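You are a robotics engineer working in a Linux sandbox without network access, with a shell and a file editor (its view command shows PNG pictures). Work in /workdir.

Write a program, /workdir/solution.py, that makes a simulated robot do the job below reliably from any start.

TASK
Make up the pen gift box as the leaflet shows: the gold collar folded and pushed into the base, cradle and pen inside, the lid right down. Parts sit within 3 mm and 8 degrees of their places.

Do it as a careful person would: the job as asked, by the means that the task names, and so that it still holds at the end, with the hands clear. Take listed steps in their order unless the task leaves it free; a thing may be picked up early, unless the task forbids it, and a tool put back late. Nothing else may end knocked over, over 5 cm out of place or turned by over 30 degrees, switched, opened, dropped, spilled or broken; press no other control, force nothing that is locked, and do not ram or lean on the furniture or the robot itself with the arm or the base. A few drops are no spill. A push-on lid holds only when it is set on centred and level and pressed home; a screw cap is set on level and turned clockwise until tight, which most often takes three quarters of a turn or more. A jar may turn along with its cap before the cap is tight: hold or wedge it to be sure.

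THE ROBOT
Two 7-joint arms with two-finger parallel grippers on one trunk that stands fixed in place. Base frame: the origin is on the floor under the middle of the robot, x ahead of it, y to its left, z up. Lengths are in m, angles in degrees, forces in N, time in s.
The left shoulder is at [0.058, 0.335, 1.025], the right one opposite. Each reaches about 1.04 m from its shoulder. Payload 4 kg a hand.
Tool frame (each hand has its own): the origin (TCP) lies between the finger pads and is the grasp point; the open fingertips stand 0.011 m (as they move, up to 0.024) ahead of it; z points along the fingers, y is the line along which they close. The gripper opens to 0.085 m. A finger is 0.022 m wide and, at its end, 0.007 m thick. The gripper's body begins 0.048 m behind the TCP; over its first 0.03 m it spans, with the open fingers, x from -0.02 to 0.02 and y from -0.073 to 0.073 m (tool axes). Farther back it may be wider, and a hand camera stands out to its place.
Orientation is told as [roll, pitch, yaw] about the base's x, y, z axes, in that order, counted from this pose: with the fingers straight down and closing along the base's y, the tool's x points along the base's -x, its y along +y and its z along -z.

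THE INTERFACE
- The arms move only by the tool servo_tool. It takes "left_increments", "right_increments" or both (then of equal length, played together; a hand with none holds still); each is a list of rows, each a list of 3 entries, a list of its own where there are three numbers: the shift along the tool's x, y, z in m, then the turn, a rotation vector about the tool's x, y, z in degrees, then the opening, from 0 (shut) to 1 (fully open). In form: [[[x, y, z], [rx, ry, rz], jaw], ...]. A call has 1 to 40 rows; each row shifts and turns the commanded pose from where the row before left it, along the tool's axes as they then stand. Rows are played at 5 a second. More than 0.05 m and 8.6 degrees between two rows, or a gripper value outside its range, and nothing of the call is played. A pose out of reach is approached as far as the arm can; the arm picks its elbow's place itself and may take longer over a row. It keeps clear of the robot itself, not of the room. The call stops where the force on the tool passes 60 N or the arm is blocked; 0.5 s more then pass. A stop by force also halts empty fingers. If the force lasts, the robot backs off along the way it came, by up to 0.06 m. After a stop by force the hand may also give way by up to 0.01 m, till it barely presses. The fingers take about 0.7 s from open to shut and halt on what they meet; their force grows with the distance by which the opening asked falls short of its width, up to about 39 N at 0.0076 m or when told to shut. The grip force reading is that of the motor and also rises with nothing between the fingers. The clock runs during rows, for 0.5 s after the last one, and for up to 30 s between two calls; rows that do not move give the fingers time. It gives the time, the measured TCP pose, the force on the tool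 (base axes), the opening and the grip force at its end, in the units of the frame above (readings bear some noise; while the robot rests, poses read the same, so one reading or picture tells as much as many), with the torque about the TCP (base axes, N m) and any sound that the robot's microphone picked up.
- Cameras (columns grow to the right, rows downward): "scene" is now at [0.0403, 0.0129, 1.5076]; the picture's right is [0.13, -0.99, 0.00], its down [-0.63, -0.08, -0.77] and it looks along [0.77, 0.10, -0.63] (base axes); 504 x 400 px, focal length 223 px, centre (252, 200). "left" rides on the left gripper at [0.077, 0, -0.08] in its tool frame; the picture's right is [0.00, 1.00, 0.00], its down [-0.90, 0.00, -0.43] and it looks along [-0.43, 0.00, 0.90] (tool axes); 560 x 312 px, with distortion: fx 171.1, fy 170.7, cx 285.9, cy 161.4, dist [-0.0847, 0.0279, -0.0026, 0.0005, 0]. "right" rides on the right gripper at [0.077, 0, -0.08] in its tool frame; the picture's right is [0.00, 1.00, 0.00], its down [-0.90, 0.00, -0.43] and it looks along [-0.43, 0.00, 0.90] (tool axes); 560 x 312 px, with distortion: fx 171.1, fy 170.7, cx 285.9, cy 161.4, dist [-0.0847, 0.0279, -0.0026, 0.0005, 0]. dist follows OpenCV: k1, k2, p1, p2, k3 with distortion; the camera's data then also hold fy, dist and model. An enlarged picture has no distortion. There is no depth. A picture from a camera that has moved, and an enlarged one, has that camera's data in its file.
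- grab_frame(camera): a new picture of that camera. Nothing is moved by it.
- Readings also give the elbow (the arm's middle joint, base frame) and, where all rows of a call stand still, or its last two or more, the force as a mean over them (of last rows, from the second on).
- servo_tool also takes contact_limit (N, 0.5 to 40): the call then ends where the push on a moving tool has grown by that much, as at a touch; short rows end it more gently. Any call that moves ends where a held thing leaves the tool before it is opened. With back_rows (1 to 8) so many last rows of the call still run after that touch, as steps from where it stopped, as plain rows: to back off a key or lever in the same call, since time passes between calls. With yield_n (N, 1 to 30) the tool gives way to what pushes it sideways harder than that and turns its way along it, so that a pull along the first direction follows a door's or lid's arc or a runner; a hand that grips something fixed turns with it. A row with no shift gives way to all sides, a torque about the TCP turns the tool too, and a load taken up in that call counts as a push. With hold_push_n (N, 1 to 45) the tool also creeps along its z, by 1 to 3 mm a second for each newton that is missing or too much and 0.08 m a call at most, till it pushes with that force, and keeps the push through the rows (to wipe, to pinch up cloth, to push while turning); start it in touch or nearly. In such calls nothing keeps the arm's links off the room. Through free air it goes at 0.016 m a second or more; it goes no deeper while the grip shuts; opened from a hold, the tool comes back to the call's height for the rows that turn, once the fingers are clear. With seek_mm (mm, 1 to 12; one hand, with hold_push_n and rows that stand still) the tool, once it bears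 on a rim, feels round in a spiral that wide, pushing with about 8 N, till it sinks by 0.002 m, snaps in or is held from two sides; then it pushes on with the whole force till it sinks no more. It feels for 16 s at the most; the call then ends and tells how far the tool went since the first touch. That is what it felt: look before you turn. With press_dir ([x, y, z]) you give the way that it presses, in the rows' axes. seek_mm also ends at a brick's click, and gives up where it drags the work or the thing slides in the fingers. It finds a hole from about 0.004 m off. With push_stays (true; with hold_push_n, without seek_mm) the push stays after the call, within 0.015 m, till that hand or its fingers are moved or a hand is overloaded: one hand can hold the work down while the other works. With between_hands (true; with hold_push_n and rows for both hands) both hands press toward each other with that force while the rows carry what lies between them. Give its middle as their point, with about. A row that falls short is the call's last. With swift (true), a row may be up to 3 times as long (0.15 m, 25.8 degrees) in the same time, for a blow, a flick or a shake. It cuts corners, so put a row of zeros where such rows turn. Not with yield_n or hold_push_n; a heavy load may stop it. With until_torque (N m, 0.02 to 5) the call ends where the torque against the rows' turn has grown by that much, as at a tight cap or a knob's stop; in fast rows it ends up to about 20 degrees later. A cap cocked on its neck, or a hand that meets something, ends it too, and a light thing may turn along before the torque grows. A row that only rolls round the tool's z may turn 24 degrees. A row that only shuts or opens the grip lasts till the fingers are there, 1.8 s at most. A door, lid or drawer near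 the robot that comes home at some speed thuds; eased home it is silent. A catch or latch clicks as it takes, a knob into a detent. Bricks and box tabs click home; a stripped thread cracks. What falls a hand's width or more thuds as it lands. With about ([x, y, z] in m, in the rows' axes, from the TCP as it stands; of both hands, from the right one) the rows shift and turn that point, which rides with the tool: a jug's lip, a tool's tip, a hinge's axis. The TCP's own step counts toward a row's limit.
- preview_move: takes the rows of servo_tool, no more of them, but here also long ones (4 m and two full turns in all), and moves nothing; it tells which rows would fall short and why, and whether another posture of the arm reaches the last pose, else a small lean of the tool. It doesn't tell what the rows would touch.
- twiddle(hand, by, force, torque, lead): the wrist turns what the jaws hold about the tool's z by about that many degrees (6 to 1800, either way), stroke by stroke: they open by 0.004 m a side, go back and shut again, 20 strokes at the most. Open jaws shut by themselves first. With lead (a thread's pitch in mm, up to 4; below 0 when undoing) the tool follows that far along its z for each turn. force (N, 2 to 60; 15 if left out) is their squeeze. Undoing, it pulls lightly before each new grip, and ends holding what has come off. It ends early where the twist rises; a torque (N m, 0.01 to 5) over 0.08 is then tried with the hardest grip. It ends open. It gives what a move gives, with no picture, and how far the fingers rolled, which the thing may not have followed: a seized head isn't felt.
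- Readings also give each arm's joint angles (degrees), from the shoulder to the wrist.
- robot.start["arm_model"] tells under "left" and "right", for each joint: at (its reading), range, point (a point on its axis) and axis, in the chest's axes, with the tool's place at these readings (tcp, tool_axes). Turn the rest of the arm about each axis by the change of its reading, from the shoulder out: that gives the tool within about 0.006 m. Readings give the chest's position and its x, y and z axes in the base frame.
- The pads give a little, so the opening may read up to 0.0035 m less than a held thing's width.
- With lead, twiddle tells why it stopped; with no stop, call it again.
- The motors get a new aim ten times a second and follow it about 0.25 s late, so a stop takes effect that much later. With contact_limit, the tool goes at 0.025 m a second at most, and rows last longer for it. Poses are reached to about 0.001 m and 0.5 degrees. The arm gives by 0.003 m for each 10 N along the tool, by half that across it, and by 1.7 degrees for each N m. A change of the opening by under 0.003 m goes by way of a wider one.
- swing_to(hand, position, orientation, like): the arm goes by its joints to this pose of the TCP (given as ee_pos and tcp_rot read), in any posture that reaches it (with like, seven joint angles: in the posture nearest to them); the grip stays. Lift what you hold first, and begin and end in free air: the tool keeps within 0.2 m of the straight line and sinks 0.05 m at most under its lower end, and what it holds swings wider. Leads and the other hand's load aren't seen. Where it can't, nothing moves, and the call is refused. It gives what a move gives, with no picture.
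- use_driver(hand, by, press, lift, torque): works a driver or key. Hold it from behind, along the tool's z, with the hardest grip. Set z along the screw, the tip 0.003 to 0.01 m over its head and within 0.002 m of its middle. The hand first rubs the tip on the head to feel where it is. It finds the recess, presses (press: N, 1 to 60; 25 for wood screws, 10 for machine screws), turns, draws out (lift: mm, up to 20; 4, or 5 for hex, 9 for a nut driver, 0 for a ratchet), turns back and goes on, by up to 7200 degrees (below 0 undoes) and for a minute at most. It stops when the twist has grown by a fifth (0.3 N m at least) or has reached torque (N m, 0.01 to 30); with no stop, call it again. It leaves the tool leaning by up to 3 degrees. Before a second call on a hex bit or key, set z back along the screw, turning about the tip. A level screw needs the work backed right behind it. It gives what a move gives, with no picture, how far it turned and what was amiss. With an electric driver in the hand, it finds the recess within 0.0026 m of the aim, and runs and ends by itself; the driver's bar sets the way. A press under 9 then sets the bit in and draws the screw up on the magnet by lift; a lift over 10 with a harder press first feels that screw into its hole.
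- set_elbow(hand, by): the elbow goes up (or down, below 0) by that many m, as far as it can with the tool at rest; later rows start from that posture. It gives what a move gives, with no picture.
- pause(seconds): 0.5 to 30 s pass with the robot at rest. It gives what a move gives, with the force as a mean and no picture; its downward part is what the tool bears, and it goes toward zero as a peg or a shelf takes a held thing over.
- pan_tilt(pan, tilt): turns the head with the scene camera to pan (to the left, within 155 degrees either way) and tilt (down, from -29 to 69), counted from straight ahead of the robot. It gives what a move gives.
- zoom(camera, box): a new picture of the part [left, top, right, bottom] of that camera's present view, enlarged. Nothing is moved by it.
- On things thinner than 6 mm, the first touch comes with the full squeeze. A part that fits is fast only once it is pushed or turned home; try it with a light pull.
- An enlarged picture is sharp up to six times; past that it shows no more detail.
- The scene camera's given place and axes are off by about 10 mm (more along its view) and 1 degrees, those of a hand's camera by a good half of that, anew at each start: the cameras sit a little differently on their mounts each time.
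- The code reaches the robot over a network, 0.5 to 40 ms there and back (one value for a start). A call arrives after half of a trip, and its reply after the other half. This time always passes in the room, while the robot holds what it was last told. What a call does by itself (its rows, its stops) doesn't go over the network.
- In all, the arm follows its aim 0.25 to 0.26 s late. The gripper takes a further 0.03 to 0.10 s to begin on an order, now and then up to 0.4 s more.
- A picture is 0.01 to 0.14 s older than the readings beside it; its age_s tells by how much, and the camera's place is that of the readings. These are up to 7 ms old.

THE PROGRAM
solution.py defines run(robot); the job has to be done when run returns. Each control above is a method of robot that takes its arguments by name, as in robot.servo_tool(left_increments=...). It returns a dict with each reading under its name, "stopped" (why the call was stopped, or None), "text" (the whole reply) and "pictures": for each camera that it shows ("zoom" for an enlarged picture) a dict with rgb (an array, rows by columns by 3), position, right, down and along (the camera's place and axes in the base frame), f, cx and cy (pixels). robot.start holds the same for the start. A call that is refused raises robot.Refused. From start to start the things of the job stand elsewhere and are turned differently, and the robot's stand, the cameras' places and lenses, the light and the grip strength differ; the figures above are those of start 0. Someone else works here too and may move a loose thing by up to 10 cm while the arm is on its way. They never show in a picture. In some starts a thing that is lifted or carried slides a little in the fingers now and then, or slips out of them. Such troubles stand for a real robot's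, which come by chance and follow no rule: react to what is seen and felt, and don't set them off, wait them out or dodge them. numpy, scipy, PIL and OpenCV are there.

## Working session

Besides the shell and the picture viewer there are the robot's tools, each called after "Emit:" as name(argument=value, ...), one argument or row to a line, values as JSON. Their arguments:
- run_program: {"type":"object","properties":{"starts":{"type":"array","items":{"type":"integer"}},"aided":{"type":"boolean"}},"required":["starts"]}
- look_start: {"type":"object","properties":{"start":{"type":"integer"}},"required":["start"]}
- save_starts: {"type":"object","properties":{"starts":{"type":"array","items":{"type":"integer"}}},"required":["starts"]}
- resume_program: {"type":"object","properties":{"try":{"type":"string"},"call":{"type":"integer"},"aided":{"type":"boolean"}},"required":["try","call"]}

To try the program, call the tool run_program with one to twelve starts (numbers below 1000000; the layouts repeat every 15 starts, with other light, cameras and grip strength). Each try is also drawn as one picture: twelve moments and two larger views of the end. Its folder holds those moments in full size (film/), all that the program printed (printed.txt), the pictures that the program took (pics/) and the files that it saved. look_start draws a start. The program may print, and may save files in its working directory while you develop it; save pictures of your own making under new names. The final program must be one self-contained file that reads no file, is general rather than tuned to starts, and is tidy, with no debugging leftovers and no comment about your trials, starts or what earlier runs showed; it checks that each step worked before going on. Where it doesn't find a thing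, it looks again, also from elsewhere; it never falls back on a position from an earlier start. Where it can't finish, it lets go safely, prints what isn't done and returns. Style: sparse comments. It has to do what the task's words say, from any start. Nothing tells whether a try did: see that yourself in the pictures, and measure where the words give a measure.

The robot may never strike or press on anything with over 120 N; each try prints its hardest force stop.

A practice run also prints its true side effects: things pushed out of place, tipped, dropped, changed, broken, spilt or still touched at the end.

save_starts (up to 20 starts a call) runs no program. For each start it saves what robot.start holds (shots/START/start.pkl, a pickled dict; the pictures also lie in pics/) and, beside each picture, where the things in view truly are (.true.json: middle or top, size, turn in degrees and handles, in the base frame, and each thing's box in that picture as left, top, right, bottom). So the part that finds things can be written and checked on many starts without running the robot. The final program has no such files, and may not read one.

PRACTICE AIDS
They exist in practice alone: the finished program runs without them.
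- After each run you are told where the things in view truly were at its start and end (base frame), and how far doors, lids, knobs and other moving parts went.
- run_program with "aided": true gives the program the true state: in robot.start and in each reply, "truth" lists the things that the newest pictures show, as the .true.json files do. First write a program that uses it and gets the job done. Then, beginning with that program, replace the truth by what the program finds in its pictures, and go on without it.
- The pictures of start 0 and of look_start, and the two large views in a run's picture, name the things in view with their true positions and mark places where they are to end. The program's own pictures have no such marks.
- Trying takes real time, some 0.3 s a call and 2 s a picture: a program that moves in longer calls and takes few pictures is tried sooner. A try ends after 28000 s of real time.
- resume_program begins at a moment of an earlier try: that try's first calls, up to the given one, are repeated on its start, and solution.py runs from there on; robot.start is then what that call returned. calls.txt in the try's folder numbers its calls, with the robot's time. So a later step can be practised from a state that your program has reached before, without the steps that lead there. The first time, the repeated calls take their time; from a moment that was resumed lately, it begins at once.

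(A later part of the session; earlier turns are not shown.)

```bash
    def cradle_step(self):
        arm = self.fetch('cradle')
        for _ in range(4):
            goal = self.line_up(arm, FLOOR + CARD)
            p, R = self.hover(arm, goal, RIM + 0.004)
            arm.touch(p - Z * 0.004, 5)
            DBG.say('cradle down', (arm.pos - p) * 1e3, arm.force)  #DBG
            if arm.pos[2] - p[2] < 0.002:
                break
            arm.move(p + Z * (RIM + 0.02), step=0.015)
        else:
            raise Setback('the cradle does not go in')
        self.let_go(arm, 0.007)

    def pen_step(self):
        arm = self.fetch('pen')
        goal = self.line_up(arm, PEN_SEAT)
        p, R = self.hover(arm, goal, RIM + 0.003)
        arm.move(p + Z * 0.009, rows=3)
        arm.settle(0.0006)
        arm.touch(p, 2.5, step=0.002)
        DBG.say('pen down', (arm.pos - p) * 1e3, arm.force)  #DBG
        self.let_go(arm, 0.007)

    def lid_step(self):
        arm = self.fetch('lid')
        for _ in range(4):
            goal = self.line_up(arm, BASE_HEIGHT)
            p, R = self.hover(arm, goal, RIM + 0.003)
            for _ in range(4):
                arm.touch(p - Z * 0.003, 3, step=0.002)
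                DBG.say('lid touch', (arm.pos - p) * 1e3, arm.force, arm.read('torque'))  #DBG
                if arm.pos[2] - p[2] < 0.006 or np.linalg.norm((arm.pos - p)[:2]) < 0.0007:
                    break
                arm.move(p + Z * (RIM - BASE_HEIGHT + 0.003), R, rows=2)
                arm.settle(0.0004)
            arm.touch(arm.p - Z * (arm.pos[2] - p[2] + 0.012), 18, step=0.002)
            DBG.say('lid push', (arm.pos - p) * 1e3, arm.force, arm.read('torque'))  #DBG
            if arm.pos[2] - p[2] < 0.004:
                break
            arm.move(p + Z * 0.04, step=0.01)
        else:
            raise Setback('the lid does not go on')
        self.let_go(arm)

    def recover(self):
        for arm in self.arms:
            arm.sync()
            if arm.holding:
                arm.touch(arm.p - Z * 0.2, 3, step=0.005)
            if arm.p[2] < self.table + 0.2:
                self.let_go(arm)

    def work(self):
        self.packed = []
        steps = [('cameras', self.calibrate), ('collar', self.collar_step), ('cradle', self.cradle_step), ('pen', self.pen_step), ('lid', self.lid_step)]
        for name, step in steps:
            for _ in range(1):
                try:
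                    DBG.step(name)  #DBG
                    step()
                    self.packed.append(name)
                    break
                except Setback as why:
                    print(f'{name}: {why}')
                    DBG.trace()  #DBG
                    self.recover()
            else:
                print('Not done:', name)
                break
        for arm in self.arms:
            self.park(arm)


def run(robot):
    DBG.begin(robot)  #DBG
    Job(robot).work()
    DBG.end()  #DBG
EOF
sed -i 's/^PEN_LENGTH, PEN_RADIUS = 0.138, 0.006/PEN_LENGTH, PEN_RADIUS, PEN_SEAT = 0.138, 0.006, 0.0205/' 30_shapes.py
cat > 90_debug.py <<'EOF'


import pickle, traceback, os
np.set_printoptions(precision=2, suppress=True, linewidth=200)
class DBG:
    T = {}; n = 0; now = {}; log = []; calls = 0; first = {}
    NAMES = {'base': 'pen box base', 'box': 'pen box base', 'collar': 'gold card collar', 'cradle': 'velvet pen cradle', 'pen': 'lacquer pen', 'lid': 'pen box lid', 'rest': 'pen rest'}
    @classmethod
    def begin(c, robot):
        c.T = {}; c.n = 0; c.log = []; c.calls = 0
        c.note(robot.start)
        plain = Rig.call
        def call(rig, tool, **kw):
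            r = plain(rig, tool, **kw); c.calls += 1; c.rig = rig
            c.note(r)
            if r['stopped'] and 'as much as was asked' not in r['stopped']: c.say('STOP', r['stopped'][:150])
            for k in r:
                if 'sound' in k or 'heard' in k or 'microph' in k or 'out of reach' in k: c.say('NOTE', k, str(r[k])[:150])
            return r
        Rig.call = call
    @classmethod
    def note(c, r):
        c.now = r
        rig = getattr(c, 'rig', None)
        for o in r.get('truth') or []:
            old = c.T.get(o['name'])
            if old and rig and 'wall' not in o['name']:
                d = np.linalg.norm(np.subtract(o['centre'], old['centre']))
                near = min(np.linalg.norm(a.pos-o['centre']) for a in rig.arms)
                if d > 0.008 and not any(a.holding for a in rig.arms) and near > 0.0: c.say('MOVED', o['name'], old['centre'], '->', o['centre'], 'yaw', o.get('yaw'), 'tilt', o.get('tilt'), 'hand %.2f' % near)
            c.T[o['name']] = o
    @classmethod
    def say(c, *a):
        print('[%d %.0fs]' % (c.calls, c.now.get('clock', 0)), *[round(float(x), 4) if isinstance(x, float) else x for x in a])
    @classmethod
    def step(c, name): c.say('=====', name)
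    @classmethod
    def trace(c):
        import sys
        print('      at', ' > '.join('%s:%d' % (f.name, f.lineno) for f in traceback.extract_tb(sys.exc_info()[2])))
    @classmethod
    def fit(c, name, views, thing):
        key = name.split()[0]; o = c.T.get(c.NAMES.get(key)); txt = ''
        scene = views[-1].camera.name == 'scene'
        if o:
            h = 0.00075 if key == 'collar' else o['size'][2]/2
            e = (thing.at([0, 0, h])-o['centre'])*1e3
            txt = 'err %s yaw %.1f' % (e.round(1), wrap(thing.yaw-o['yaw'], 180))
            if key == 'collar': txt += ' walls %s' % {k.split()[3][0]: round(v['now']) for k, v in c.T.items() if 'wall' in k}
            if scene and np.hypot(*e[:2]) > 25 and thing.match < 0.52: return
        if scene and thing.match < 0.3: return
        c.n += 1
        c.say('#%d' % c.n, name, views[-1].camera.name, thing.p*1e3, 'tilt', np.degrees(thing.R[2, :2]), thing.form.round() if len(thing.form) else '', 'm', np.array(thing.matches) if thing.match else 0, txt)
        if scene: return
        for j, v in enumerate(views):
            im = cv2.resize(v.rgb.astype(np.uint8), None, fx=1.5, fy=1.5, interpolation=cv2.INTER_CUBIC)
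            P = lambda uv: tuple(int(x) for x in ((np.array(uv)+0.5)*1.5-0.5)*16)
            for _, pts in v.in_the_way:
                h = cv2.convexHull(np.clip(v.project(pts), -2000, 2000).astype('f4'))[:, 0]
                cv2.polylines(im, [np.array([P(x) for x in h])], True, (0, 120, 255), 1, cv2.LINE_AA, 4)
            for r, g in zip(thing.dbg[0][j], thing.dbg[1][j]):
                cv2.circle(im, P(r[6:]), 14, (0, 255, 0) if abs(g) < 0.6 else (0, 255, 255) if abs(g) < 1.3 else (255, 0, 255), -1, cv2.LINE_AA, 4)
            cv2.imwrite('fit%03d_%d.jpg' % (c.n, j), im[..., ::-1], [1, 88])
        c.log.append(dict(n=c.n, name=name, truth=dict(c.T), thing=(thing.shape.__name__, thing.p, thing.R, thing.form),
            views=[dict(cam=(v.camera.name, v.camera.white, v.camera.offset.copy()), way=v.in_the_way, png=cv2.imencode('.png', v.rgb.astype(np.uint8))[1],
                        pic=dict(position=v.origin, right=v.axes[:, 0], down=v.axes[:, 1], along=v.axes[:, 2], f=v.f, cx=v.centre[0]+0.5, cy=v.centre[1]+0.5)) for v in views]))
    @classmethod
    def end(c):
        pickle.dump(c.log, open('fits.pkl', 'wb'))
        c.say('end')
EOF
cat > ../build.py <<'EOF'
import glob, sys, re
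final = 'final' in sys.argv
files = sorted(glob.glob('/workdir/dev/src/[1-8]*.py')) + ([] if final else ['/workdir/dev/src/90_debug.py'])
s = ''.join(open(f).read() for f in files)
if final: s = ''.join(l for l in s.splitlines(True) if '#DBG' not in l)
for extra in sys.argv[1:]:
    if extra.endswith('.py'): s += '\n' + open(extra).read()
open('/workdir/solution.py', 'w').write(s.rstrip('\n') + '\n')
compile(s, 'solution.py', 'exec'); print(len(s.splitlines()), 'lines')
EOF
cd /workdir; python3 dev/build.py; python3 -m pyflakes solution.py 2>&1 | head
```

```text
1348 lines
python3.13: No module named pyflakes
```

Emit:
run_program(
  starts=[1],
  aided=true,
)

```text
start 1: the program ran to its end; ended at 190 s after 119 calls; force stops 0; side effects: none; picture: runs/013_start1/film.png
truly, at the start (base frame, m): pen box base middle [0.817, 0.106, 0.752], turned 122.0 degrees; gold card collar middle [0.658, 0.16, 0.753], turned -80.0 degrees; velvet pen cradle middle [0.771, 0.315, 0.751], turned -175.0 degrees; lacquer pen middle [0.764, -0.237, 0.746], turned -12.0 degrees; pen box lid middle [0.715, -0.032, 0.75], turned 177.0 degrees; pen rest middle [0.65, -0.2, 0.745], turned -90.0 degrees; gold card collar left wall middle [0.641, 0.258, 0.753], turned to -0.0 degrees (shut 90.0, open 0.0); gold card collar front wall middle [0.617, 0.153, 0.753], turned to -0.0 degrees (shut 90.0, open 0.0); gold card collar back wall middle [0.699, 0.168, 0.753], turned to -0.0 degrees (shut 90.0, open 0.0); gold card collar right wall middle [0.675, 0.063, 0.753], turned to -0.0 degrees (shut 90.0, open 0.0)
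truly, at the end (base frame, m): pen box base middle [0.573, -0.088, 0.752], turned 90.0 degrees; gold card collar middle [0.601, -0.001, 0.764], turned -90.0 degrees; velvet pen cradle middle [0.771, 0.315, 0.751], turned -175.0 degrees; lacquer pen middle [0.764, -0.237, 0.746], turned -12.0 degrees; pen box lid middle [0.715, -0.032, 0.75], turned 177.0 degrees; pen rest middle [0.65, -0.2, 0.745], turned -90.0 degrees
truly, parts that move: gold card collar left wall turns from 90 (shut) to 0 (open) degrees: -0 at the start, -5.7 to 116.1 on the way, 60.1 at the end; gold card collar front wall turns from 90 (shut) to 0 (open) degrees: -0 at the start, -0.6 to 59.6 on the way, 52.6 at the end; gold card collar back wall turns from 90 (shut) to 0 (open) degrees: -0 at the start, -0.2 to 60.2 on the way, 52.8 at the end; gold card collar right wall turns from 90 (shut) to 0 (open) degrees: -0 at the start, -4.4 to 67.4 on the way, 50.2 at the end
ilt [0.65 0.05]  m [0.99] err [-0.1  0.2  0.6] yaw 0.2
[49 0s] #11 base left [572.97 -87.87 740.15] tilt [-0.  0.]  m [0.99] err [-0.   0.1  0.1] yaw -0.4
[52 0s] #12 collar left [657.79 160.29 752.5 ] tilt [ 0.02 -0.07] [-0.  0.  0.  0.] m [0.99] err [-0.2  0.3  0.2] yaw -0.0 walls {'l': 0, 'f': 0, 'b': 0, 'r': 0}
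[54 0s] #13 collar left [657.72 159.98 752.15] tilt [ 0.06 -0.02] [-0. -0.  0.  0.] m [1.] err [-0.3 -0.  -0.1] yaw -0.0 walls {'l': 0, 'f': 0, 'b': 0, 'r': 0}
[60 94s] grasp left width 0.0472 force 22.9 [0.4 0.  0.7] [-0.36  0.38  0.94]
[64 0s] #14 collar held left [601.47   0.41 873.27] tilt [8.23 0.6 ] [-3. -5. -7.  0.] m [0.97] err [ 0.5 -0.7  3. ] yaw 0.2 walls {'l': -6, 'f': 0, 'b': 0, 'r': 0}
[67 0s] #15 collar held left [599.35  -1.08 882.42] tilt [ 0.7  -0.32] [-1. -2. -7.  0.] m [0.96] err [ 0.3 -0.1  1.2] yaw -0.4 walls {'l': -6, 'f': 0, 'b': 0, 'r': 0}
[70 0s] #16 collar held left [599.94   0.62 883.69] tilt [-0.03  0.22] [-0. -0. -6.  0.] m [0.97] err [-0.1 -0.4  0.4] yaw 0.1 walls {'l': -6, 'f': 0, 'b': 0, 'r': 0}
[77 113s] pinch right 0.0016 [ 0.7 -0.7 -0.4] [-0.1 -0.7  0.6]
[81 0s] #17 collar held left [599.82   0.46 883.94] tilt [ 0.   -0.18] [54. -1. -6.  0.] m [0.97] err [-0.2 -0.5  0.7] yaw 0.1 walls {'l': -6, 'f': 53, 'b': 0, 'r': -1}
[82 0s] #18 collar held left [599.65   0.34 883.85] tilt [ 0.01 -0.12] [54. -0. -5.  0.] m [0.97] err [-0.4 -0.7  0.6] yaw 0.1 walls {'l': -6, 'f': 53, 'b': 0, 'r': -1}
[87 130s] pinch right 0.0014 [0.2 0.5 0.8] [ 0.8 -0.6  0.3]
[91 0s] #19 collar held left [599.91   0.5  884.87] tilt [-0.98  0.69] [53. 53. -4.  0.] m [0.96] err [-0.1 -0.5  0.6] yaw 0.2 walls {'l': -5, 'f': 53, 'b': 53, 'r': -1}
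[92 0s] #20 collar held left [599.97   0.4  884.85] tilt [-1.01  0.82] [53. 53. -4.  0.] m [0.97] err [-0.  -0.6  0.6] yaw 0.2 walls {'l': -5, 'f': 53, 'b': 53, 'r': -1}
[96 144s] pinch right 0.0015 [0.1 0.  0. ] [-0.3 -0.4  0.2]
[99 0s] #21 collar held left [599.59  -0.13 878.99] tilt [-4.79  1.38] [52. 54. -2.  4.] m [1.] err [-0.4 -1.1 -0.3] yaw 0.2 walls {'l': -1, 'f': 53, 'b': 53, 'r': -4}
[107 159s] pinch left 0.0014 [ 1.   0.3 -0.7] [ 0.   0.2 -0.7]
[109 168s] NOTE left hand out of reach, approached as far as the arm can row 35 (row 35: joint 6, 7 at its end (1 is at the shoulder); short by 0.003 m and 2.0 degrees)
collar: left hand out of reach, approached as far as the arm can
      at work:1261 > collar_step:1154 > fold_collar:1105 > crease_tabs:1078 > play:243
Not done: collar
[119 190s] end
```

```bash
cd /workdir; wc -l dev/src/*; head -24 runs/013_start1/printed.txt | cut -c1-170; grep -n "^\[.*\] \[\|^\[-\?[0-9. ,-]*\] \[" runs/008_start1/printed.txt | head; grep -n "travel" runs/008_start1/printed.txt
```

```text
   68 dev/src/10_geom.py
  181 dev/src/20_arm.py
  143 dev/src/30_shapes.py
  219 dev/src/40_vision.py
  328 dev/src/50_bench.py
  339 dev/src/60_job.py
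   70 dev/src/90_debug.py
 1348 total
[0 0s] ===== cameras
[27 51s] #1 collar left [657.8  160.65 752.32] tilt [0. 0.] [ 0. -0.  0. -0.] m [0.99 1.   1.   1.   1.   1.   0.99 0.99 1.   0.99] err [-0.2  0.7  0.1] yaw -0.0 walls {'
[27 51s] table 0.7403 [ 7.57 -2.87  5.11 -0.34  0.46 -0.56] [ 3.43  1.93  8.96 -0.02 -0.4   0.51]
[27 51s] ===== collar
[28 0s] #2 collar scene [654.99 159.28 755.55] tilt [ 0.02 -0.13] [-0.  1.  0.  0.] m [0.97] err [-3.  -0.7  3.3] yaw -0.3 walls {'l': 0, 'f': 0, 'b': 0, 'r': 0}
[28 0s] #3 base scene [820.72 104.23 740.32] tilt [-0.  0.]  m [1.] err [ 3.7 -1.8  0.3] yaw 0.1
[28 0s] #4 lid scene [712.91 -35.67 740.32] tilt [ 0. -0.]  m [0.9] err [-2.1 -3.7  0.3] yaw -0.6
[28 0s] #5 cradle scene [772.59 316.51 740.33] tilt [-0.  0.]  m [0.9] err [1.6 1.5 0.3] yaw -0.3
[28 0s] #6 pen scene [ 767.04 -245.45  740.22] tilt [-0.14 -0.  ]  m [0.92] err [ 3.  -8.4  0.2] yaw -0.9
[28 0s] #7 rest scene [ 646.64 -206.89  740.32] tilt [-0. -0.]  m [0.97] err [-3.4 -6.9  0.3] yaw 0.4
[28 0s] spot base [ 0.57 -0.09  0.74] 90.0 score 0.0192
[30 0s] #8 base left [817.13 105.1  740.48] tilt [ 0. -0.]  m [0.99] err [ 0.1 -0.9  0.5] yaw -0.2
[32 0s] #9 base left [817.1  105.81 740.18] tilt [0. 0.]  m [0.97 0.99] err [ 0.1 -0.2  0.2] yaw -0.2
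[39 67s] grasp left width 0.0579 force 24.6 [0.  0.6 0.2] [0.34 0.49 0.33]
[42 0s] #10 base held left [571.93 -89.69 791.57] tilt [0.65 0.05]  m [0.99] err [-0.1  0.2  0.6] yaw 0.2
[49 0s] #11 base left [572.97 -87.87 740.15] tilt [-0.  0.]  m [0.99] err [-0.   0.1  0.1] yaw -0.4
[52 0s] #12 collar left [657.79 160.29 752.5 ] tilt [ 0.02 -0.07] [-0.  0.  0.  0.] m [0.99] err [-0.2  0.3  0.2] yaw -0.0 walls {'l': 0, 'f': 0, 'b': 0, 'r': 0}
[54 0s] #13 collar left [657.72 159.98 752.15] tilt [ 0.06 -0.02] [-0. -0.  0.  0.] m [1.] err [-0.3 -0.  -0.1] yaw -0.0 walls {'l': 0, 'f': 0, 'b': 0, 'r': 0}
[60 94s] grasp left width 0.0472 force 22.9 [0.4 0.  0.7] [-0.36  0.38  0.94]
[64 0s] #14 collar held left [601.47   0.41 873.27] tilt [8.23 0.6 ] [-3. -5. -7.  0.] m [0.97] err [ 0.5 -0.7  3. ] yaw 0.2 walls {'l': -6, 'f': 0, 'b': 0, 'r': 0}
[67 0s] #15 collar held left [599.35  -1.08 882.42] tilt [ 0.7  -0.32] [-1. -2. -7.  0.] m [0.96] err [ 0.3 -0.1  1.2] yaw -0.4 walls {'l': -6, 'f': 0, 'b': 0, 'r': 0}
[70 0s] #16 collar held left [599.94   0.62 883.69] tilt [-0.03  0.22] [-0. -0. -6.  0.] m [0.97] err [-0.1 -0.4  0.4] yaw 0.1 walls {'l': -6, 'f': 0, 'b': 0, 'r': 0}
[77 113s] pinch right 0.0016 [ 0.7 -0.7 -0.4] [-0.1 -0.7  0.6]
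[81 0s] #17 collar held left [599.82   0.46 883.94] tilt [ 0.   -0.18] [54. -1. -6.  0.] m [0.97] err [-0.2 -0.5  0.7] yaw 0.1 walls {'l': -6, 'f': 53, 'b': 0, 'r': -1}
31:[4.6, 41.6, -1.0, 82.1, -40.5, 59.6, 16.8] [42.1, 58.3, 18.6, 41.9, 6.0, 94.1, -30.4]
35:[44.0, 59.2, 26.4, 41.5, -0.4, 94.5, -27.6] [0.8, 41.6, -8.0, 82.0, -35.5, 57.3, 13.2]
39:[8.9, 40.5, 1.8, 80.4, -36.1, 59.9, 10.9] [5.3, 40.9, -5.0, 79.6, -31.1, 58.7, 7.4]
1:   travel predicted [ -4.  29.  -9.  92. -22.  46.  68.] 0.0 got [-4.6, 29.4, -10.1, 92.2, -21.4, 46.0, 67.7]
3:   travel predicted [ 14.  48. -17.  84. -16.  39.  77.] 0.0 got [14.3, 48.1, -16.8, 84.2, -16.0, 39.5, 77.1]
5:   travel predicted [ 8. 50.  2. 74. -2. 57. 75.] 0.0 got [7.4, 49.9, 1.5, 73.7, -1.5, 56.4, 74.6]
8:   travel predicted [22. 45. -1. 68.  1. 67. 67.] 0.0 got [22.6, 44.7, 0.0, 67.9, 0.3, 67.4, 67.0]
11:   travel predicted [-33.  68. -30.  90. -58.  76.  56.] 0.0 got [-34.3, 68.9, -31.5, 89.8, -56.9, 75.5, 55.0]
24:   travel predicted [-27.  74. -20.  77. -62.  85.  55.] 0.0002 got [-26.4, 74.5, -20.3, 76.5, -62.1, 85.0, 54.9]
51:   travel predicted [ 45.  51.  20.  65. -17.  67. -25.] 0.0 got [45.3, 50.6, 21.6, 65.8, -17.9, 66.4, -24.0]
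```

```bash
cd /workdir && ls dev dev/src runs | head -100 && wc -l dev/src/*.py && cat dev/src/10_geom.py dev/src/20_arm.py
```

```text
dev:
base.py
build.py
collect.py
data.py
e1.py
e2.py
e3.py
e4.py
e5.py
e6.py
e7.py
e8.py
e9.py
kin.py
layouts.py
lib.py
model.py
src
t1.py
t2.py
t3.py
t4.py

dev/src:
10_geom.py
20_arm.py
30_shapes.py
40_vision.py
50_bench.py
60_job.py
90_debug.py

runs:
002_start0
003_start0
004_start0
005_start0
006_start0
007_start0
008_start1
009_start1
010_start1
011_start1
012_start0
012_start12
012_start2
012_start3
012_start5
012_start6
012_start7
012_start9
013_start1
   68 dev/src/10_geom.py
  181 dev/src/20_arm.py
  143 dev/src/30_shapes.py
  219 dev/src/40_vision.py
  328 dev/src/50_bench.py
  339 dev/src/60_job.py
   70 dev/src/90_debug.py
 1348 total
"""Makes up the pen gift box: collar folded into the base, cradle and pen inside, lid on."""
from collections import namedtuple
from itertools import product

import cv2
import numpy as np
from scipy.spatial import ConvexHull
from scipy.spatial.transform import Rotation

X, Y, Z = np.eye(3)
OPEN = 0.085
CAMERA_AT = np.array([0.077, 0.0, -0.08])
CAMERA_AXES = np.array([[0.0, 1.0, 0.0], [-0.902, 0.0, -0.431], [-0.431, 0.0, 0.902]]).T


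class Setback(Exception):
    """A step did not work out; the table has to be looked at again."""


def unit(v):
    return np.asarray(v, float) / np.linalg.norm(v)


def cos(degrees):
    return np.cos(np.radians(degrees))


def sin(degrees):
    return np.sin(np.radians(degrees))


def wrap(degrees, period=360):
    return (degrees + period / 2) % period - period / 2


def heading(degrees):
    return np.array([cos(degrees), sin(degrees), 0.0])


def bearing(v):
    return np.degrees(np.arctan2(v[1], v[0]))


def spin(degrees):
    """Rotation matrix of a rotation vector in degrees."""
    return cv2.Rodrigues(np.radians(np.asarray(degrees, float)))[0]


def turn_of(R):
    return Rotation.from_matrix(R).as_rotvec(degrees=True)


def frame(z, x):
    z = unit(z)
    x = unit(x - z * (z @ x))
    return np.c_[x, np.cross(z, x), z]


def downward(azimuth, tilt=0.0):
    """Tool pointing down, camera toward the azimuth, fingers leaning that way by the tilt."""
    return frame(heading(azimuth) * sin(tilt) - Z * cos(tilt), heading(azimuth))


def fingertip(gap):
    """How far the fingertips stand ahead of the TCP at an opening."""
    return np.interp(gap, [0, 0.02, 0.04, 0.058, 0.072, OPEN], [0.0237, 0.0235, 0.022, 0.0188, 0.015, 0.011])


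class Chain:
    """Kinematics of one arm, with the last joint unlimited."""

    def __init__(self, model, chest):
        self.zero = np.radians(model['at'])
        self.low, self.high = np.radians(model['range']).T
        self.low[6], self.high[6] = -np.inf, np.inf
        self.points = np.array(model['point']) + chest
        self.axes = np.array([unit(a) for a in model['axis']])
        self.tcp, self.tool = np.array(model['tcp']) + chest, np.array(model['tool_axes']).T

    def forward(self, q):
        R, t, points, axes = np.eye(3), np.zeros(3), [], []
        turns = Rotation.from_rotvec(self.axes * (q - self.zero)[:, None]).as_matrix()
        for point, axis, turn in zip(self.points, self.axes, turns):
            points.append(R @ point + t)
            axes.append(R @ axis)
            t, R = t + R @ (point - turn @ point), R @ turn
        return R @ self.tcp + t, R @ self.tool, np.array(points), np.array(axes)

    def inverse(self, p, R, q):
        for _ in range(25):
            at, tool, points, axes = self.forward(q)
            error = np.r_[p - at, 0.3 * np.radians(turn_of(R @ tool.T))]
            if np.linalg.norm(error) < 0.002:
                break
            J = np.r_[np.cross(axes, at - points).T, 0.3 * axes.T]
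            for _ in range(2):
                step = J.T @ np.linalg.solve(J @ J.T + 1e-4 * np.eye(6), error)
                J[:, (q + step > self.high) | (q + step < self.low)] = 0
            q = np.clip(q + step * 0.3 / max(0.3, np.abs(step).max()), self.low, self.high)
        return q


class Arm:
    """One arm. p, R and gap are its commanded position, axes and opening."""
    WRIST, REACH, FOLDED = 0.3095, 0.722, 0.27

    def __init__(self, rig, name):
        self.rig, self.name = rig, name
        self.side = 1 if name == 'left' else -1
        self.chain = Chain(rig.now['arm_model'][name], np.array(rig.now['chest position']))
        self.shoulder = self.chain.points[1]
        self.gap, self.holding = OPEN, False
        self.sync()

    def read(self, key):
        return np.array(self.rig.now[f'{self.name}_{key}'], float)

    @property
    def pos(self):
        return self.read('ee_pos')

    @property
    def axes(self):
        return Rotation.from_euler('xyz', self.read('tcp_rot'), degrees=True).as_matrix() @ np.diag([-1.0, 1.0, -1.0])

    @property
    def width(self):
        return float(self.read('width'))

    @property
    def force(self):
        return self.read('ft_force')

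    def sync(self):
        self.p, self.R = self.pos, self.axes

    def spare_reach(self, p, R):
        span = np.linalg.norm(p - self.WRIST * R[:, 2] - self.shoulder)
        return min(self.REACH - span, span - self.FOLDED)

    def within_reach(self, p, R):
        """The position moved level toward the shoulder until the arm reaches it."""
        inward = p - self.WRIST * R[:, 2] - self.shoulder
        level = np.hypot(*inward[:2])
        most = np.sqrt(max(self.REACH ** 2 - inward[2] ** 2, 0.1))
        return p - unit(inward * [1, 1, 0]) * max(0.0, level - most)

    def rows(self, poses):
        rows, (p, R) = [], (self.p, self.R)
        for p1, R1, gap in poses:
            rows.append([(R.T @ (p1 - p)).tolist(), turn_of(R.T @ R1).tolist(), float(np.clip(gap / OPEN, 0, 1))])
            p, R = p1, R1
        return rows

    def line(self, p=None, R=None, gap=None, step=0.04, rows=1):
        """Poses along a straight move from the commanded pose."""
        shift = np.zeros(3) if p is None else p - self.p
        turn = np.zeros(3) if R is None else turn_of(R @ self.R.T)
        widen = 0.0 if gap is None else gap - self.gap
        n = int(np.ceil(max(rows, np.linalg.norm(shift) / step - 1e-6, np.linalg.norm(turn) / 8)))
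        return [(self.p + shift * t, spin(turn * t) @ self.R, self.gap + widen * t) for t in np.arange(1, n + 1) / n]

    def move(self, p=None, R=None, gap=None, step=0.04, rows=1):
        self.rig.play({self: self.line(p, R, gap, step, rows)})

    def touch(self, p, limit, step=0.003):
        """Moves toward p and tells whether something was met on the way."""
        return self.rig.play({self: self.line(p, step=step)}, contact_limit=limit)

    def settle(self, tolerance=0.0006, tries=3):
        """Makes up for the arm's own error at the commanded pose."""
        p, R = self.p, self.R
        for _ in range(tries):
            if np.linalg.norm(self.pos - p) < tolerance and np.linalg.norm(turn_of(self.axes @ R.T)) < 0.35:
                break
            self.sync()
            self.move(p, R, rows=2)

    def sweep(self, p, R):
        """Poses to p, R that turn about the vertical the way round that the wrist allows."""
        x, y, z, w = Rotation.from_matrix(R @ self.R.T).as_quat()
        yaw = wrap(2 * np.degrees(np.arctan2(z, w)))
        lean = turn_of(spin(-yaw * Z) @ R @ self.R.T)

        def pose(t, yaw):
            axes = spin(yaw * t * Z) @ spin(lean * t) @ self.R
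            return self.within_reach(self.p + (p - self.p) * t, axes), axes, self.gap

        def wrist_strain(yaw):
            q, worst = np.radians(self.read('joint angles')), 0.0
            for t in np.linspace(0, 1, 3 + int(abs(yaw) / 30))[1:]:
                q = self.chain.inverse(*pose(t, yaw)[:2], q)
                worst = max(worst, abs(np.degrees(q[6])))
            return worst

        if wrist_strain(yaw) > 172:
            yaw = min(yaw, yaw - np.copysign(360, yaw), key=wrist_strain)
        n = int(max(np.linalg.norm(p - self.p) / 0.035, np.hypot(yaw, np.linalg.norm(lean)) / 8)) + 1
        return [pose(t, yaw) for t in np.arange(1, n + 1) / n]

    def travel(self, p, R, gap=None):
        self.gap = self.gap if gap is None else gap
        poses = self.sweep(p, R)
        self.rig.play({self: poses + poses[-1:]})


class Rig:
    """The robot with its latest readings."""

    def __init__(self, robot):
        self.robot, self.now = robot, dict(robot.start)
        self.left, self.right = self.arms = Arm(self, 'left'), Arm(self, 'right')

    def call(self, tool, **arguments):
        try:
            reply = getattr(self.robot, tool)(**arguments)
        except self.robot.Refused as refusal:
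            raise Setback(f'{tool} was refused: {refusal}')
        self.now.update(reply)
        return reply

    def other(self, arm):
        return self.right if arm is self.left else self.left

    def play(self, ways, **options):
        """Plays equally long lists of poses, one for each arm. True if an asked-for touch ended it."""
        repeats = 0
        while all(ways.values()):
            rows = {f'{arm.name}_increments': arm.rows(way[:40]) for arm, way in ways.items()}
            reply = self.call('servo_tool', **rows, **options)
            why = reply['stopped'] or next((key for key in reply if 'out of reach' in key), None)
            for arm, way in ways.items():
                arm.p, arm.R, arm.gap = way[:40][-1]
            if not why:
                ways = {arm: way[40:] for arm, way in ways.items()}
                continue
            for arm in ways:
                arm.sync()
            if 'as much as was asked' in why:
                return True
            repeats += 1
            if 'left the tool' not in why or any(arm.holding for arm in ways) or repeats > 2:
                raise Setback(why)
            arm, way = next(iter(ways.items()))
            near = int(np.argmin([np.linalg.norm(p - arm.p) + 0.003 * np.linalg.norm(turn_of(R @ arm.R.T)) for p, R, _ in way]))
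            ways = {arm: way[near:] for arm, way in ways.items()}
        return False
```

```bash
cd /workdir && cat dev/src/30_shapes.py dev/src/40_vision.py
```

```text
# Shapes are lists of convex parts (colour, corner points): x along the length, z up from the underside.
LENGTH, WIDTH, BASE_HEIGHT, LID_HEIGHT, BOARD = 0.172, 0.058, 0.024, 0.020, 0.0025
CARD, FLAP, HINGE_X, HINGE_Y, BLOCK_HEIGHT = 0.0015, 0.0332, 0.082, 0.025, 0.012
CRADLE_LENGTH, CRADLE_WIDTH, CRADLE_HEIGHT, RIDGE = 0.161, 0.047, 0.022, 0.018
PEN_LENGTH, PEN_RADIUS, PEN_SEAT = 0.138, 0.006, 0.0205
FLAP_WAYS = [Y, -Y, X, -X]
UPRIGHT = np.full(4, 88.3)
FLOOR, RIM = 0.0028, 0.0028 + CARD / 2 + FLAP


def block(x, y, z):
    """Corners of a block; each size is a range, or one length centred on zero."""
    ranges = [s if isinstance(s, tuple) else (-s / 2, s / 2) for s in (x, y, z)]
    return np.array([[a, b, c] for a in ranges[0] for b in ranges[1] for c in ranges[2]])


def flap_frame(k, bend):
    """Middle of a flap's crease, and its axes: outward over the flap, along the crease, its inner face."""
    out = FLAP_WAYS[k]
    crease = out * (HINGE_Y if k < 2 else HINGE_X) + Z * CARD / 2
    return crease, frame(Z * cos(bend) - out * sin(bend), out * cos(bend) + Z * sin(bend))


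def collar_shape(bends):
    parts = [('gold', block(2 * HINGE_X, 2 * HINGE_Y, (0, CARD)))]
    for k, bend in enumerate(bends):
        half, cut = (HINGE_X if k < 2 else HINGE_Y) - 0.0012, 0.003
        outline = [(0, half), (FLAP - cut, half), (FLAP, half - cut)]
        points = np.array([[a, b * s, c * CARD / 2] for a, b in outline for s in (1, -1) for c in (1, -1)])
        crease, axes = flap_frame(k, bend)
        parts.append(('gold', crease + points @ axes.T))
    return parts


def base_shape(_):
    parts = [('green', block(LENGTH, WIDTH, (0, BOARD)))]
    for s in (1, -1):
        parts.append(('green', block(LENGTH, (s * (WIDTH / 2 - BOARD), s * WIDTH / 2), (0, BASE_HEIGHT))))
        parts.append(('green', block((s * (LENGTH / 2 - BOARD), s * LENGTH / 2), WIDTH, (0, BASE_HEIGHT))))
    return parts


def box_shape(bends):
    return base_shape(()) + [(colour, points + Z * FLOOR) for colour, points in collar_shape(bends)]


def lid_shape(_):
    return [('lid', block(LENGTH, WIDTH, (0, LID_HEIGHT)))]


def cradle_shape(_):
    return [('black', block(CRADLE_LENGTH, CRADLE_WIDTH, (0, 0.002))), ('black', block(0.152, RIDGE, (0, CRADLE_HEIGHT)))]


def pen_shape(_):
    rings = [(PEN_LENGTH / 2, 0.003), (0.063, 0.0046), (0.055, 0.0053), (0.04, 0.0058)]
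    return [('pen', np.array([[s * x, r * cos(a), PEN_RADIUS + r * sin(a)]
                              for x, r in rings for s in (1, -1) for a in range(0, 360, 30)]))]


def rest_shape(_):
    posts = [('wood', block((s * 0.032, s * 0.042), 0.028, (0, 0.01))) for s in (1, -1)]
    return [('wood', block(0.09, 0.04, (0, 0.004)))] + posts


def support_shape(_):
    return [('wood', block(0.14, 0.04, (0, BLOCK_HEIGHT)))]


def gripper_shape(gap):
    """The gripper in its tool frame, a little oversized."""
    inner, tip = gap[0] / 2 - 0.001, fingertip(gap[0]) + 0.0015
    parts = [(None, block(0.07, 0.09, (-0.085, -0.068)))]
    for s in (1, -1):
        parts.append((None, block(0.025, (s * inner, s * (inner + 0.011)), (tip - 0.042, tip))))
        knuckle = block(0.036, (s * (inner + 0.002), s * (inner + 0.026)), (tip - 0.052, tip - 0.036))
        parts.append((None, np.r_[knuckle, block(0.042, (s * 0.004, s * (0.052 + gap[0] / 4)), (-0.085, -0.07))]))
    return parts


class Thing:
    """A shape at a pose. form holds the shape's own figures, such as the collar's bends."""

    def __init__(self, shape, p, R, form=()):
        self.shape, self.p, self.R, self.form = shape, np.array(p, float), R, np.array(form, float)

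    @property
    def yaw(self):
        return bearing(self.R[:, 0])

    def at(self, local):
        return self.p + np.asarray(local, float) @ self.R.T

    def parts(self):
        return [(colour, self.at(points)) for colour, points in self.shape(self.form)]

    def points(self):
        return np.vstack([points for _, points in self.parts()])

    def nudged(self, by):
        return Thing(self.shape, self.at(by[:3]), self.R @ spin(by[3:6]), self.form + by[6:6 + len(self.form)])

    def flap(self, k, bend=None):
        crease, axes = flap_frame(k, self.form[k] if bend is None else bend)
        return self.at(crease), self.R @ axes

    def facing(self, way):
        """The same thing, described with its x axis toward the way."""
        if self.R[:, 0] @ way >= 0:
            return self
        return Thing(self.shape, self.p, self.R @ spin(180 * Z), self.form[[1, 0, 3, 2]] if len(self.form) else ())

    def seen_from(self, p, R):
        return Thing(self.shape, R.T @ (self.p - p), R.T @ self.R, self.form)

    def carried_by(self, p, R):
        return Thing(self.shape, p + R @ self.p, R @ self.R, self.form)

    def hand_for(self, goal):
        """The tool pose that brings this thing, given in the tool frame, to the goal."""
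        R = goal.R @ self.R.T
        return goal.p - R @ self.p, R

    def gaps(self, points):
        """Level distance of the nearest point from each part."""
        local = (points - self.p) @ self.R
        return np.array([np.maximum(corners.min(0) - local, local - corners.max(0))[:, :2].max(1).min()
                         for _, corners in self.shape(self.form)])


# grip: the width between the fingers; low: the fingertips' height over the underside.
Kind = namedtuple('Kind', 'shape colours length width height grip low')
KINDS = {
    'collar': Kind(collar_shape, ['gold'], 0.18, 0.11, 0.002, 0.047, 0.0),
    'base': Kind(base_shape, ['green'], LENGTH, WIDTH, BASE_HEIGHT, WIDTH, 0.004),
    'box': Kind(box_shape, ['green', 'gold', 'black', 'red'], LENGTH, WIDTH, RIM, WIDTH, 0.004),
    'lid': Kind(lid_shape, ['lid'], LENGTH, WIDTH, LID_HEIGHT, WIDTH, 0.003),
    'cradle': Kind(cradle_shape, ['black'], CRADLE_LENGTH, CRADLE_WIDTH, CRADLE_HEIGHT, RIDGE, 0.007),
    'pen': Kind(pen_shape, ['red'], PEN_LENGTH, 2 * PEN_RADIUS, 2 * PEN_RADIUS, 2 * PEN_RADIUS, 0.0),
    'rest': Kind(rest_shape, ['wood'], 0.09, 0.04, 0.008, 0.04, 0.0),
}


class Camera:
    """What has been learnt about a camera: the table's colour in it, and how it sits off its given place."""

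    def __init__(self, name):
        self.name, self.white, self.offset = name, None, np.zeros(6)


class View:
    """An undistorted picture, sorted into the colours of the parts."""

    def __init__(self, camera, picture, in_the_way=()):
        self.camera, self.in_the_way = camera, list(in_the_way)
        self.origin = np.array(picture['position'], float)
        self.axes = np.array([picture['right'], picture['down'], picture['along']], float).T
        self.f, self.centre = picture['f'], np.array([picture['cx'], picture['cy']]) - 0.5
        self.rgb = np.array(picture['rgb'], np.float32)
        self.size = np.array(self.rgb.shape[1::-1])
        if camera.white is None:
            bright = self.rgb.max(2)
            grey = (self.rgb.min(2) > 0.68 * bright) & (bright > 0.55 * np.percentile(bright, 90))
            camera.white = np.median(self.rgb[grey], 0)
        tone = np.log((cv2.GaussianBlur(self.rgb, (0, 0), 0.7) + 4) / (camera.white + 4))
        rg, gb, level = tone[..., 0] - tone[..., 1], tone[..., 1] - tone[..., 2], np.exp(tone.max(2))

        def over(value, limit, soft=0.08):
            return np.clip(0.5 + (value - limit) / soft, 0, 1).astype(np.float32)

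        self.maps = {
            'gold': over(gb, 0.40) * over(rg, 0.05) * over(-rg, -0.55),
            'wood': over(rg, 0.12) * over(-rg, -0.36) * over(gb, 0.15) * over(-gb, -0.42),
            'green': over(-rg, 0.15),
            'black': over(-level, -0.5) * over(rg, -0.08) * over(-rg, -0.2) * over(-gb, -0.03),
            'red': over(rg, 0.5),
            'table': over(-np.hypot(rg, gb), -0.1) * over(level, 0.52),
        }
        self.maps['pen'] = np.maximum(self.maps['red'], self.maps['gold'])
        self.maps['lid'] = cv2.morphologyEx(self.maps['green'], cv2.MORPH_CLOSE, np.ones((5, 5)))

    def pose(self, extra=0.0):
        offset = self.camera.offset + extra
        return self.origin + self.axes @ offset[:3], self.axes @ spin(offset[3:])

    def project(self, points, extra=0.0):
        origin, axes = self.pose(extra)
        local = (points - origin) @ axes
        return local[..., :2] / np.maximum(local[..., 2:], 0.01) * self.f + self.centre

    def rays(self, pixels, extra=0.0):
        origin, axes = self.pose(extra)
        return origin, np.c_[(pixels - self.centre) / self.f, np.ones(len(pixels))] @ axes.T

    def shows(self, pixels, margin=0.0):
        return np.all((pixels >= margin) & (pixels <= self.size - 1 - margin), axis=-1)

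    def sample(self, image, pixels):
        return cv2.remap(image, pixels.astype(np.float32), None, cv2.INTER_LINEAR, borderMode=cv2.BORDER_REPLICATE)


def depths(parts, origin, rays):
    """Depth at which each ray enters each convex part, inf for a miss."""
    found = np.full((len(parts), len(rays)), np.inf)
    for row, (_, points) in zip(found, parts):
        planes = ConvexHull(points).equations
        slope, height = rays @ planes[:, :3].T, planes[:, :3] @ origin + planes[:, 3]
        with np.errstate(divide='ignore', invalid='ignore'):
            t = -height / slope
        enter, leave = np.where(slope < 0, t, -np.inf).max(1), np.where(slope > 0, t, np.inf).min(1)
        hit = (enter < leave) & (enter > 0)
        row[hit] = enter[hit]
    return found


def outline(view, parts, extra):
    """Points on the visible colour borders: corner indices, share between them, outward normal, part."""
    first, rows = 0, []
    for k, (_, points) in enumerate(parts):
        pixels = np.clip(view.project(points, extra), -3000, 3000)
        a = cv2.convexHull(pixels.astype(np.float32), returnPoints=False).ravel()
        b = np.roll(a, -1)
        edge = pixels[b] - pixels[a]
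        length = np.linalg.norm(edge, axis=1) + 1e-9
        along = np.arange(1.0, length.sum(), 3.5)
        i = np.searchsorted(np.cumsum(length), along)
        t = 1 - (np.cumsum(length)[i] - along) / length[i]
        normal = edge[i, ::-1] * [1, -1] / length[i, None]
        rows.append(np.c_[first + a[i], first + b[i], t, normal, np.full(len(i), k), pixels[a[i]] + t[:, None] * edge[i]])
        first += len(points)
    rows = np.vstack(rows)
    rows = rows[view.shows(rows[:, 6:], 4)]
    normal, part, pixels = rows[:, 3:5], rows[:, 5].astype(int), rows[:, 6:]
    everything = parts + view.in_the_way
    colours = np.array([str(colour) for colour, _ in everything] + ['table'])
    keep = np.ones(len(rows), bool)
    for off in (-0.3, -2.0, 0.5, 2.5):
        found = depths(everything, *view.rays(pixels + off * normal, extra))
        nearest = np.where(np.isfinite(found).any(0), found.argmin(0), -1)
        if off == -0.3:
            keep &= nearest == part
        keep &= (colours[nearest] == colours[part]) if off < 0 else (colours[nearest] != colours[part]) & (colours[nearest] != 'None')
    return rows[keep]


def borders(view, colour, pixels, normal, reach):
    """How far along each normal the colour really ends (nan where it does not)."""
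    steps = np.arange(-reach - 4, reach + 4.1, 0.5)
    lines = pixels[:, None] + steps[:, None] * normal[:, None]
    share = np.cumsum(view.sample(view.maps[colour], lines), 1)
    middle = np.arange(8, len(steps) - 8)
    drop = (share[:, middle - 1] - share[:, middle - 6] - share[:, middle + 5] + share[:, middle]) / 5
    drop[~view.shows(lines[:, middle], 2)] = 0
    best = np.argmax(drop - 0.25 * np.abs(steps[middle]) / reach, 1)
    each = np.arange(len(pixels))
    near = middle[best][:, None] + np.arange(-6, 7)
    rgb = view.sample(view.rgb, lines)[each[:, None], near]
    contrast = rgb[:, :3].mean(1) - rgb[:, -3:].mean(1)
    level = np.einsum('nsc,nc->ns', rgb, contrast)
    fall = np.maximum(level[:, :-2] - level[:, 2:], 0)
    fall = np.maximum(fall - 0.4 * fall.max(1, keepdims=True), 0) + 1e-9
    where = (fall * steps[near][:, 1:-1]).sum(1) / fall.sum(1)
    return np.where((drop[each, best] > 0.55) & (np.linalg.norm(contrast, axis=1) > 12), where, np.nan)


def fit(views, thing, play, reach=0.012, cameras=()):
    """Fits a thing's outline to views, within its play (m, degrees), along with the offsets of some cameras.

    The result carries match, the share of its outline that was found, and doubt, the play that is left.
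    """
    n = len(play)
    mount = {True: [0.012] * 3 + [1.2] * 3, False: [0.007] * 3 + [0.8] * 3}
    play = np.maximum(np.concatenate([play] + [mount[camera.name == 'scene'] for camera in cameras]), 1e-9)
    theta = np.zeros(len(play))

    def extra(view, theta):
        return theta[n:].reshape(-1, 6)[cameras.index(view.camera)] if view.camera in cameras else 0.0

    def corners(theta):
        points = thing.nudged(theta[:n]).points()
        return [view.project(points, extra(view, theta)) for view in views]

    def across(marks, pixels):
        return np.concatenate([np.einsum('nc,nc->n', uv[m[:, 0].astype(int)] * (1 - m[:, 2:3]) + uv[m[:, 1].astype(int)] * m[:, 2:3], m[:, 3:5])
                               for m, uv in zip(marks, pixels)])

    for share in (1.0, 0.7, 0.4, 0.15, 0.0, 0.0):
        parts, marks, gaps, spans = thing.nudged(theta[:n]).parts(), [], [], []
        for view in views:
            span = int(np.clip(share * reach * view.f / np.linalg.norm(thing.p - view.origin), 3, 60))
            m = outline(view, parts, extra(view, theta))
            gap = np.full(len(m), np.nan)
            for colour in {colour for colour, _ in parts}:
                own = np.array([parts[int(k)][0] == colour for k in m[:, 5]], bool)
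                if own.any():
                    gap[own] = borders(view, colour, m[own, 6:], m[own, 3:5], span)
            marks.append(m)
            gaps.append(gap)
            spans.append(np.full(len(m), span))
        gap, span = np.concatenate(gaps), np.concatenate(spans)
        seen = np.isfinite(gap)
        start = across(marks, corners(theta))
        goal = start + np.nan_to_num(gap)
        J = np.array([(across(marks, corners(theta + 1e-3 * step)) - start) / 1e-3 for step in np.diag(play)]).T
        change = np.zeros(len(play))
        for scale in (0.8, 0.5, 0.3, 0.2, 0.2):
            miss = goal - start - J @ change
            weight = 0.25 * seen / (1 + (miss / (scale * span)) ** 2) ** 2
            H = J.T @ (weight[:, None] * J) + np.eye(len(play))
            change += np.linalg.solve(H, J.T @ (weight * miss) - theta / play - change)
        theta += change * play
    result = thing.nudged(theta[:n])
    miss = np.where(seen, np.abs(goal - across(marks, corners(theta))), np.inf)
    ends = np.cumsum([len(m) for m in marks])
    result.matches = [np.sum(part < 1.3) / max(len(part), 15) for part in np.split(miss, ends[:-1])]
    result.match = np.sum(miss < 1.3) / max(len(miss), 30)
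    result.doubt = (np.sqrt(np.diag(np.linalg.inv(H))) * play)[:n]
    result.offsets = [camera.offset + more for camera, more in zip(cameras, theta[n:].reshape(-1, 6))]
    result.dbg = (marks, gaps, miss)  #DBG
    return result


def level_grid(middle, half, cell):
    x, y = (np.arange(-h, h, cell) for h in half)
    return np.stack(np.broadcast_arrays(middle[0] + x[:, None], middle[1] + y, middle[2]), -1)


def sightings(view, colours, length, width, grid, allowed=True, count=3):
    """The places and yaws on a level grid where a rectangle of these colours stands out best."""
    cell = grid[0, 1, 1] - grid[0, 0, 1]
    image = np.clip(sum(view.maps[colour] for colour in colours), 0, 1)
    for colour, points in view.in_the_way:
        if colour is None:
            cv2.fillConvexPoly(image, cv2.convexHull(np.clip(view.project(points), -3000, 3000).astype(np.int32)), 0.25)
    pixels = view.project(grid)
    plan = np.where(view.shows(pixels) & allowed, view.sample(image, pixels), 0.25).astype(np.float32)
    reach = int((np.hypot(length, width) / 2 + 0.025) / cell)
    offsets = np.moveaxis(np.mgrid[-reach:reach + 1, -reach:reach + 1], 0, -1) * cell
    yaws, scores = np.arange(0, 180, 6), []
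    for yaw in yaws:
        beyond = (np.abs(offsets @ spin(yaw * Z)[:2, :2]) - [length / 2, width / 2]).max(-1)
        inside, ring = beyond < 0, (beyond > 0.003) & (beyond < 0.018)
        kernel = inside / inside.sum() - 0.8 * ring / ring.sum()
        scores.append(cv2.filter2D(plan, -1, kernel.astype(np.float32), borderType=cv2.BORDER_REPLICATE))
    scores = np.array(scores)
    best, found = scores.max(0), []
    while len(found) < count and best.max() > 0.3:
        i, j = np.unravel_index(best.argmax(), best.shape)
        yaw = yaws[scores[:, i, j].argmax()]
        found.append((grid[i, j].copy(), yaw))
        best[(np.abs((grid - grid[i, j]) @ spin(yaw * Z))[..., :2] < [length * 0.7, width / 2 + 0.012]).all(-1)] = 0
    return found


def cover(view, thing, colour, half, height):
    """Share of a level patch of the thing that has the colour."""
    patch = thing.at(level_grid([0, 0, height], half, 0.002))
    pixels = view.project(patch)
    seen = view.shows(pixels)
    return float(view.sample(view.maps[colour], pixels)[seen].mean()) if seen.any() else 0.0
```

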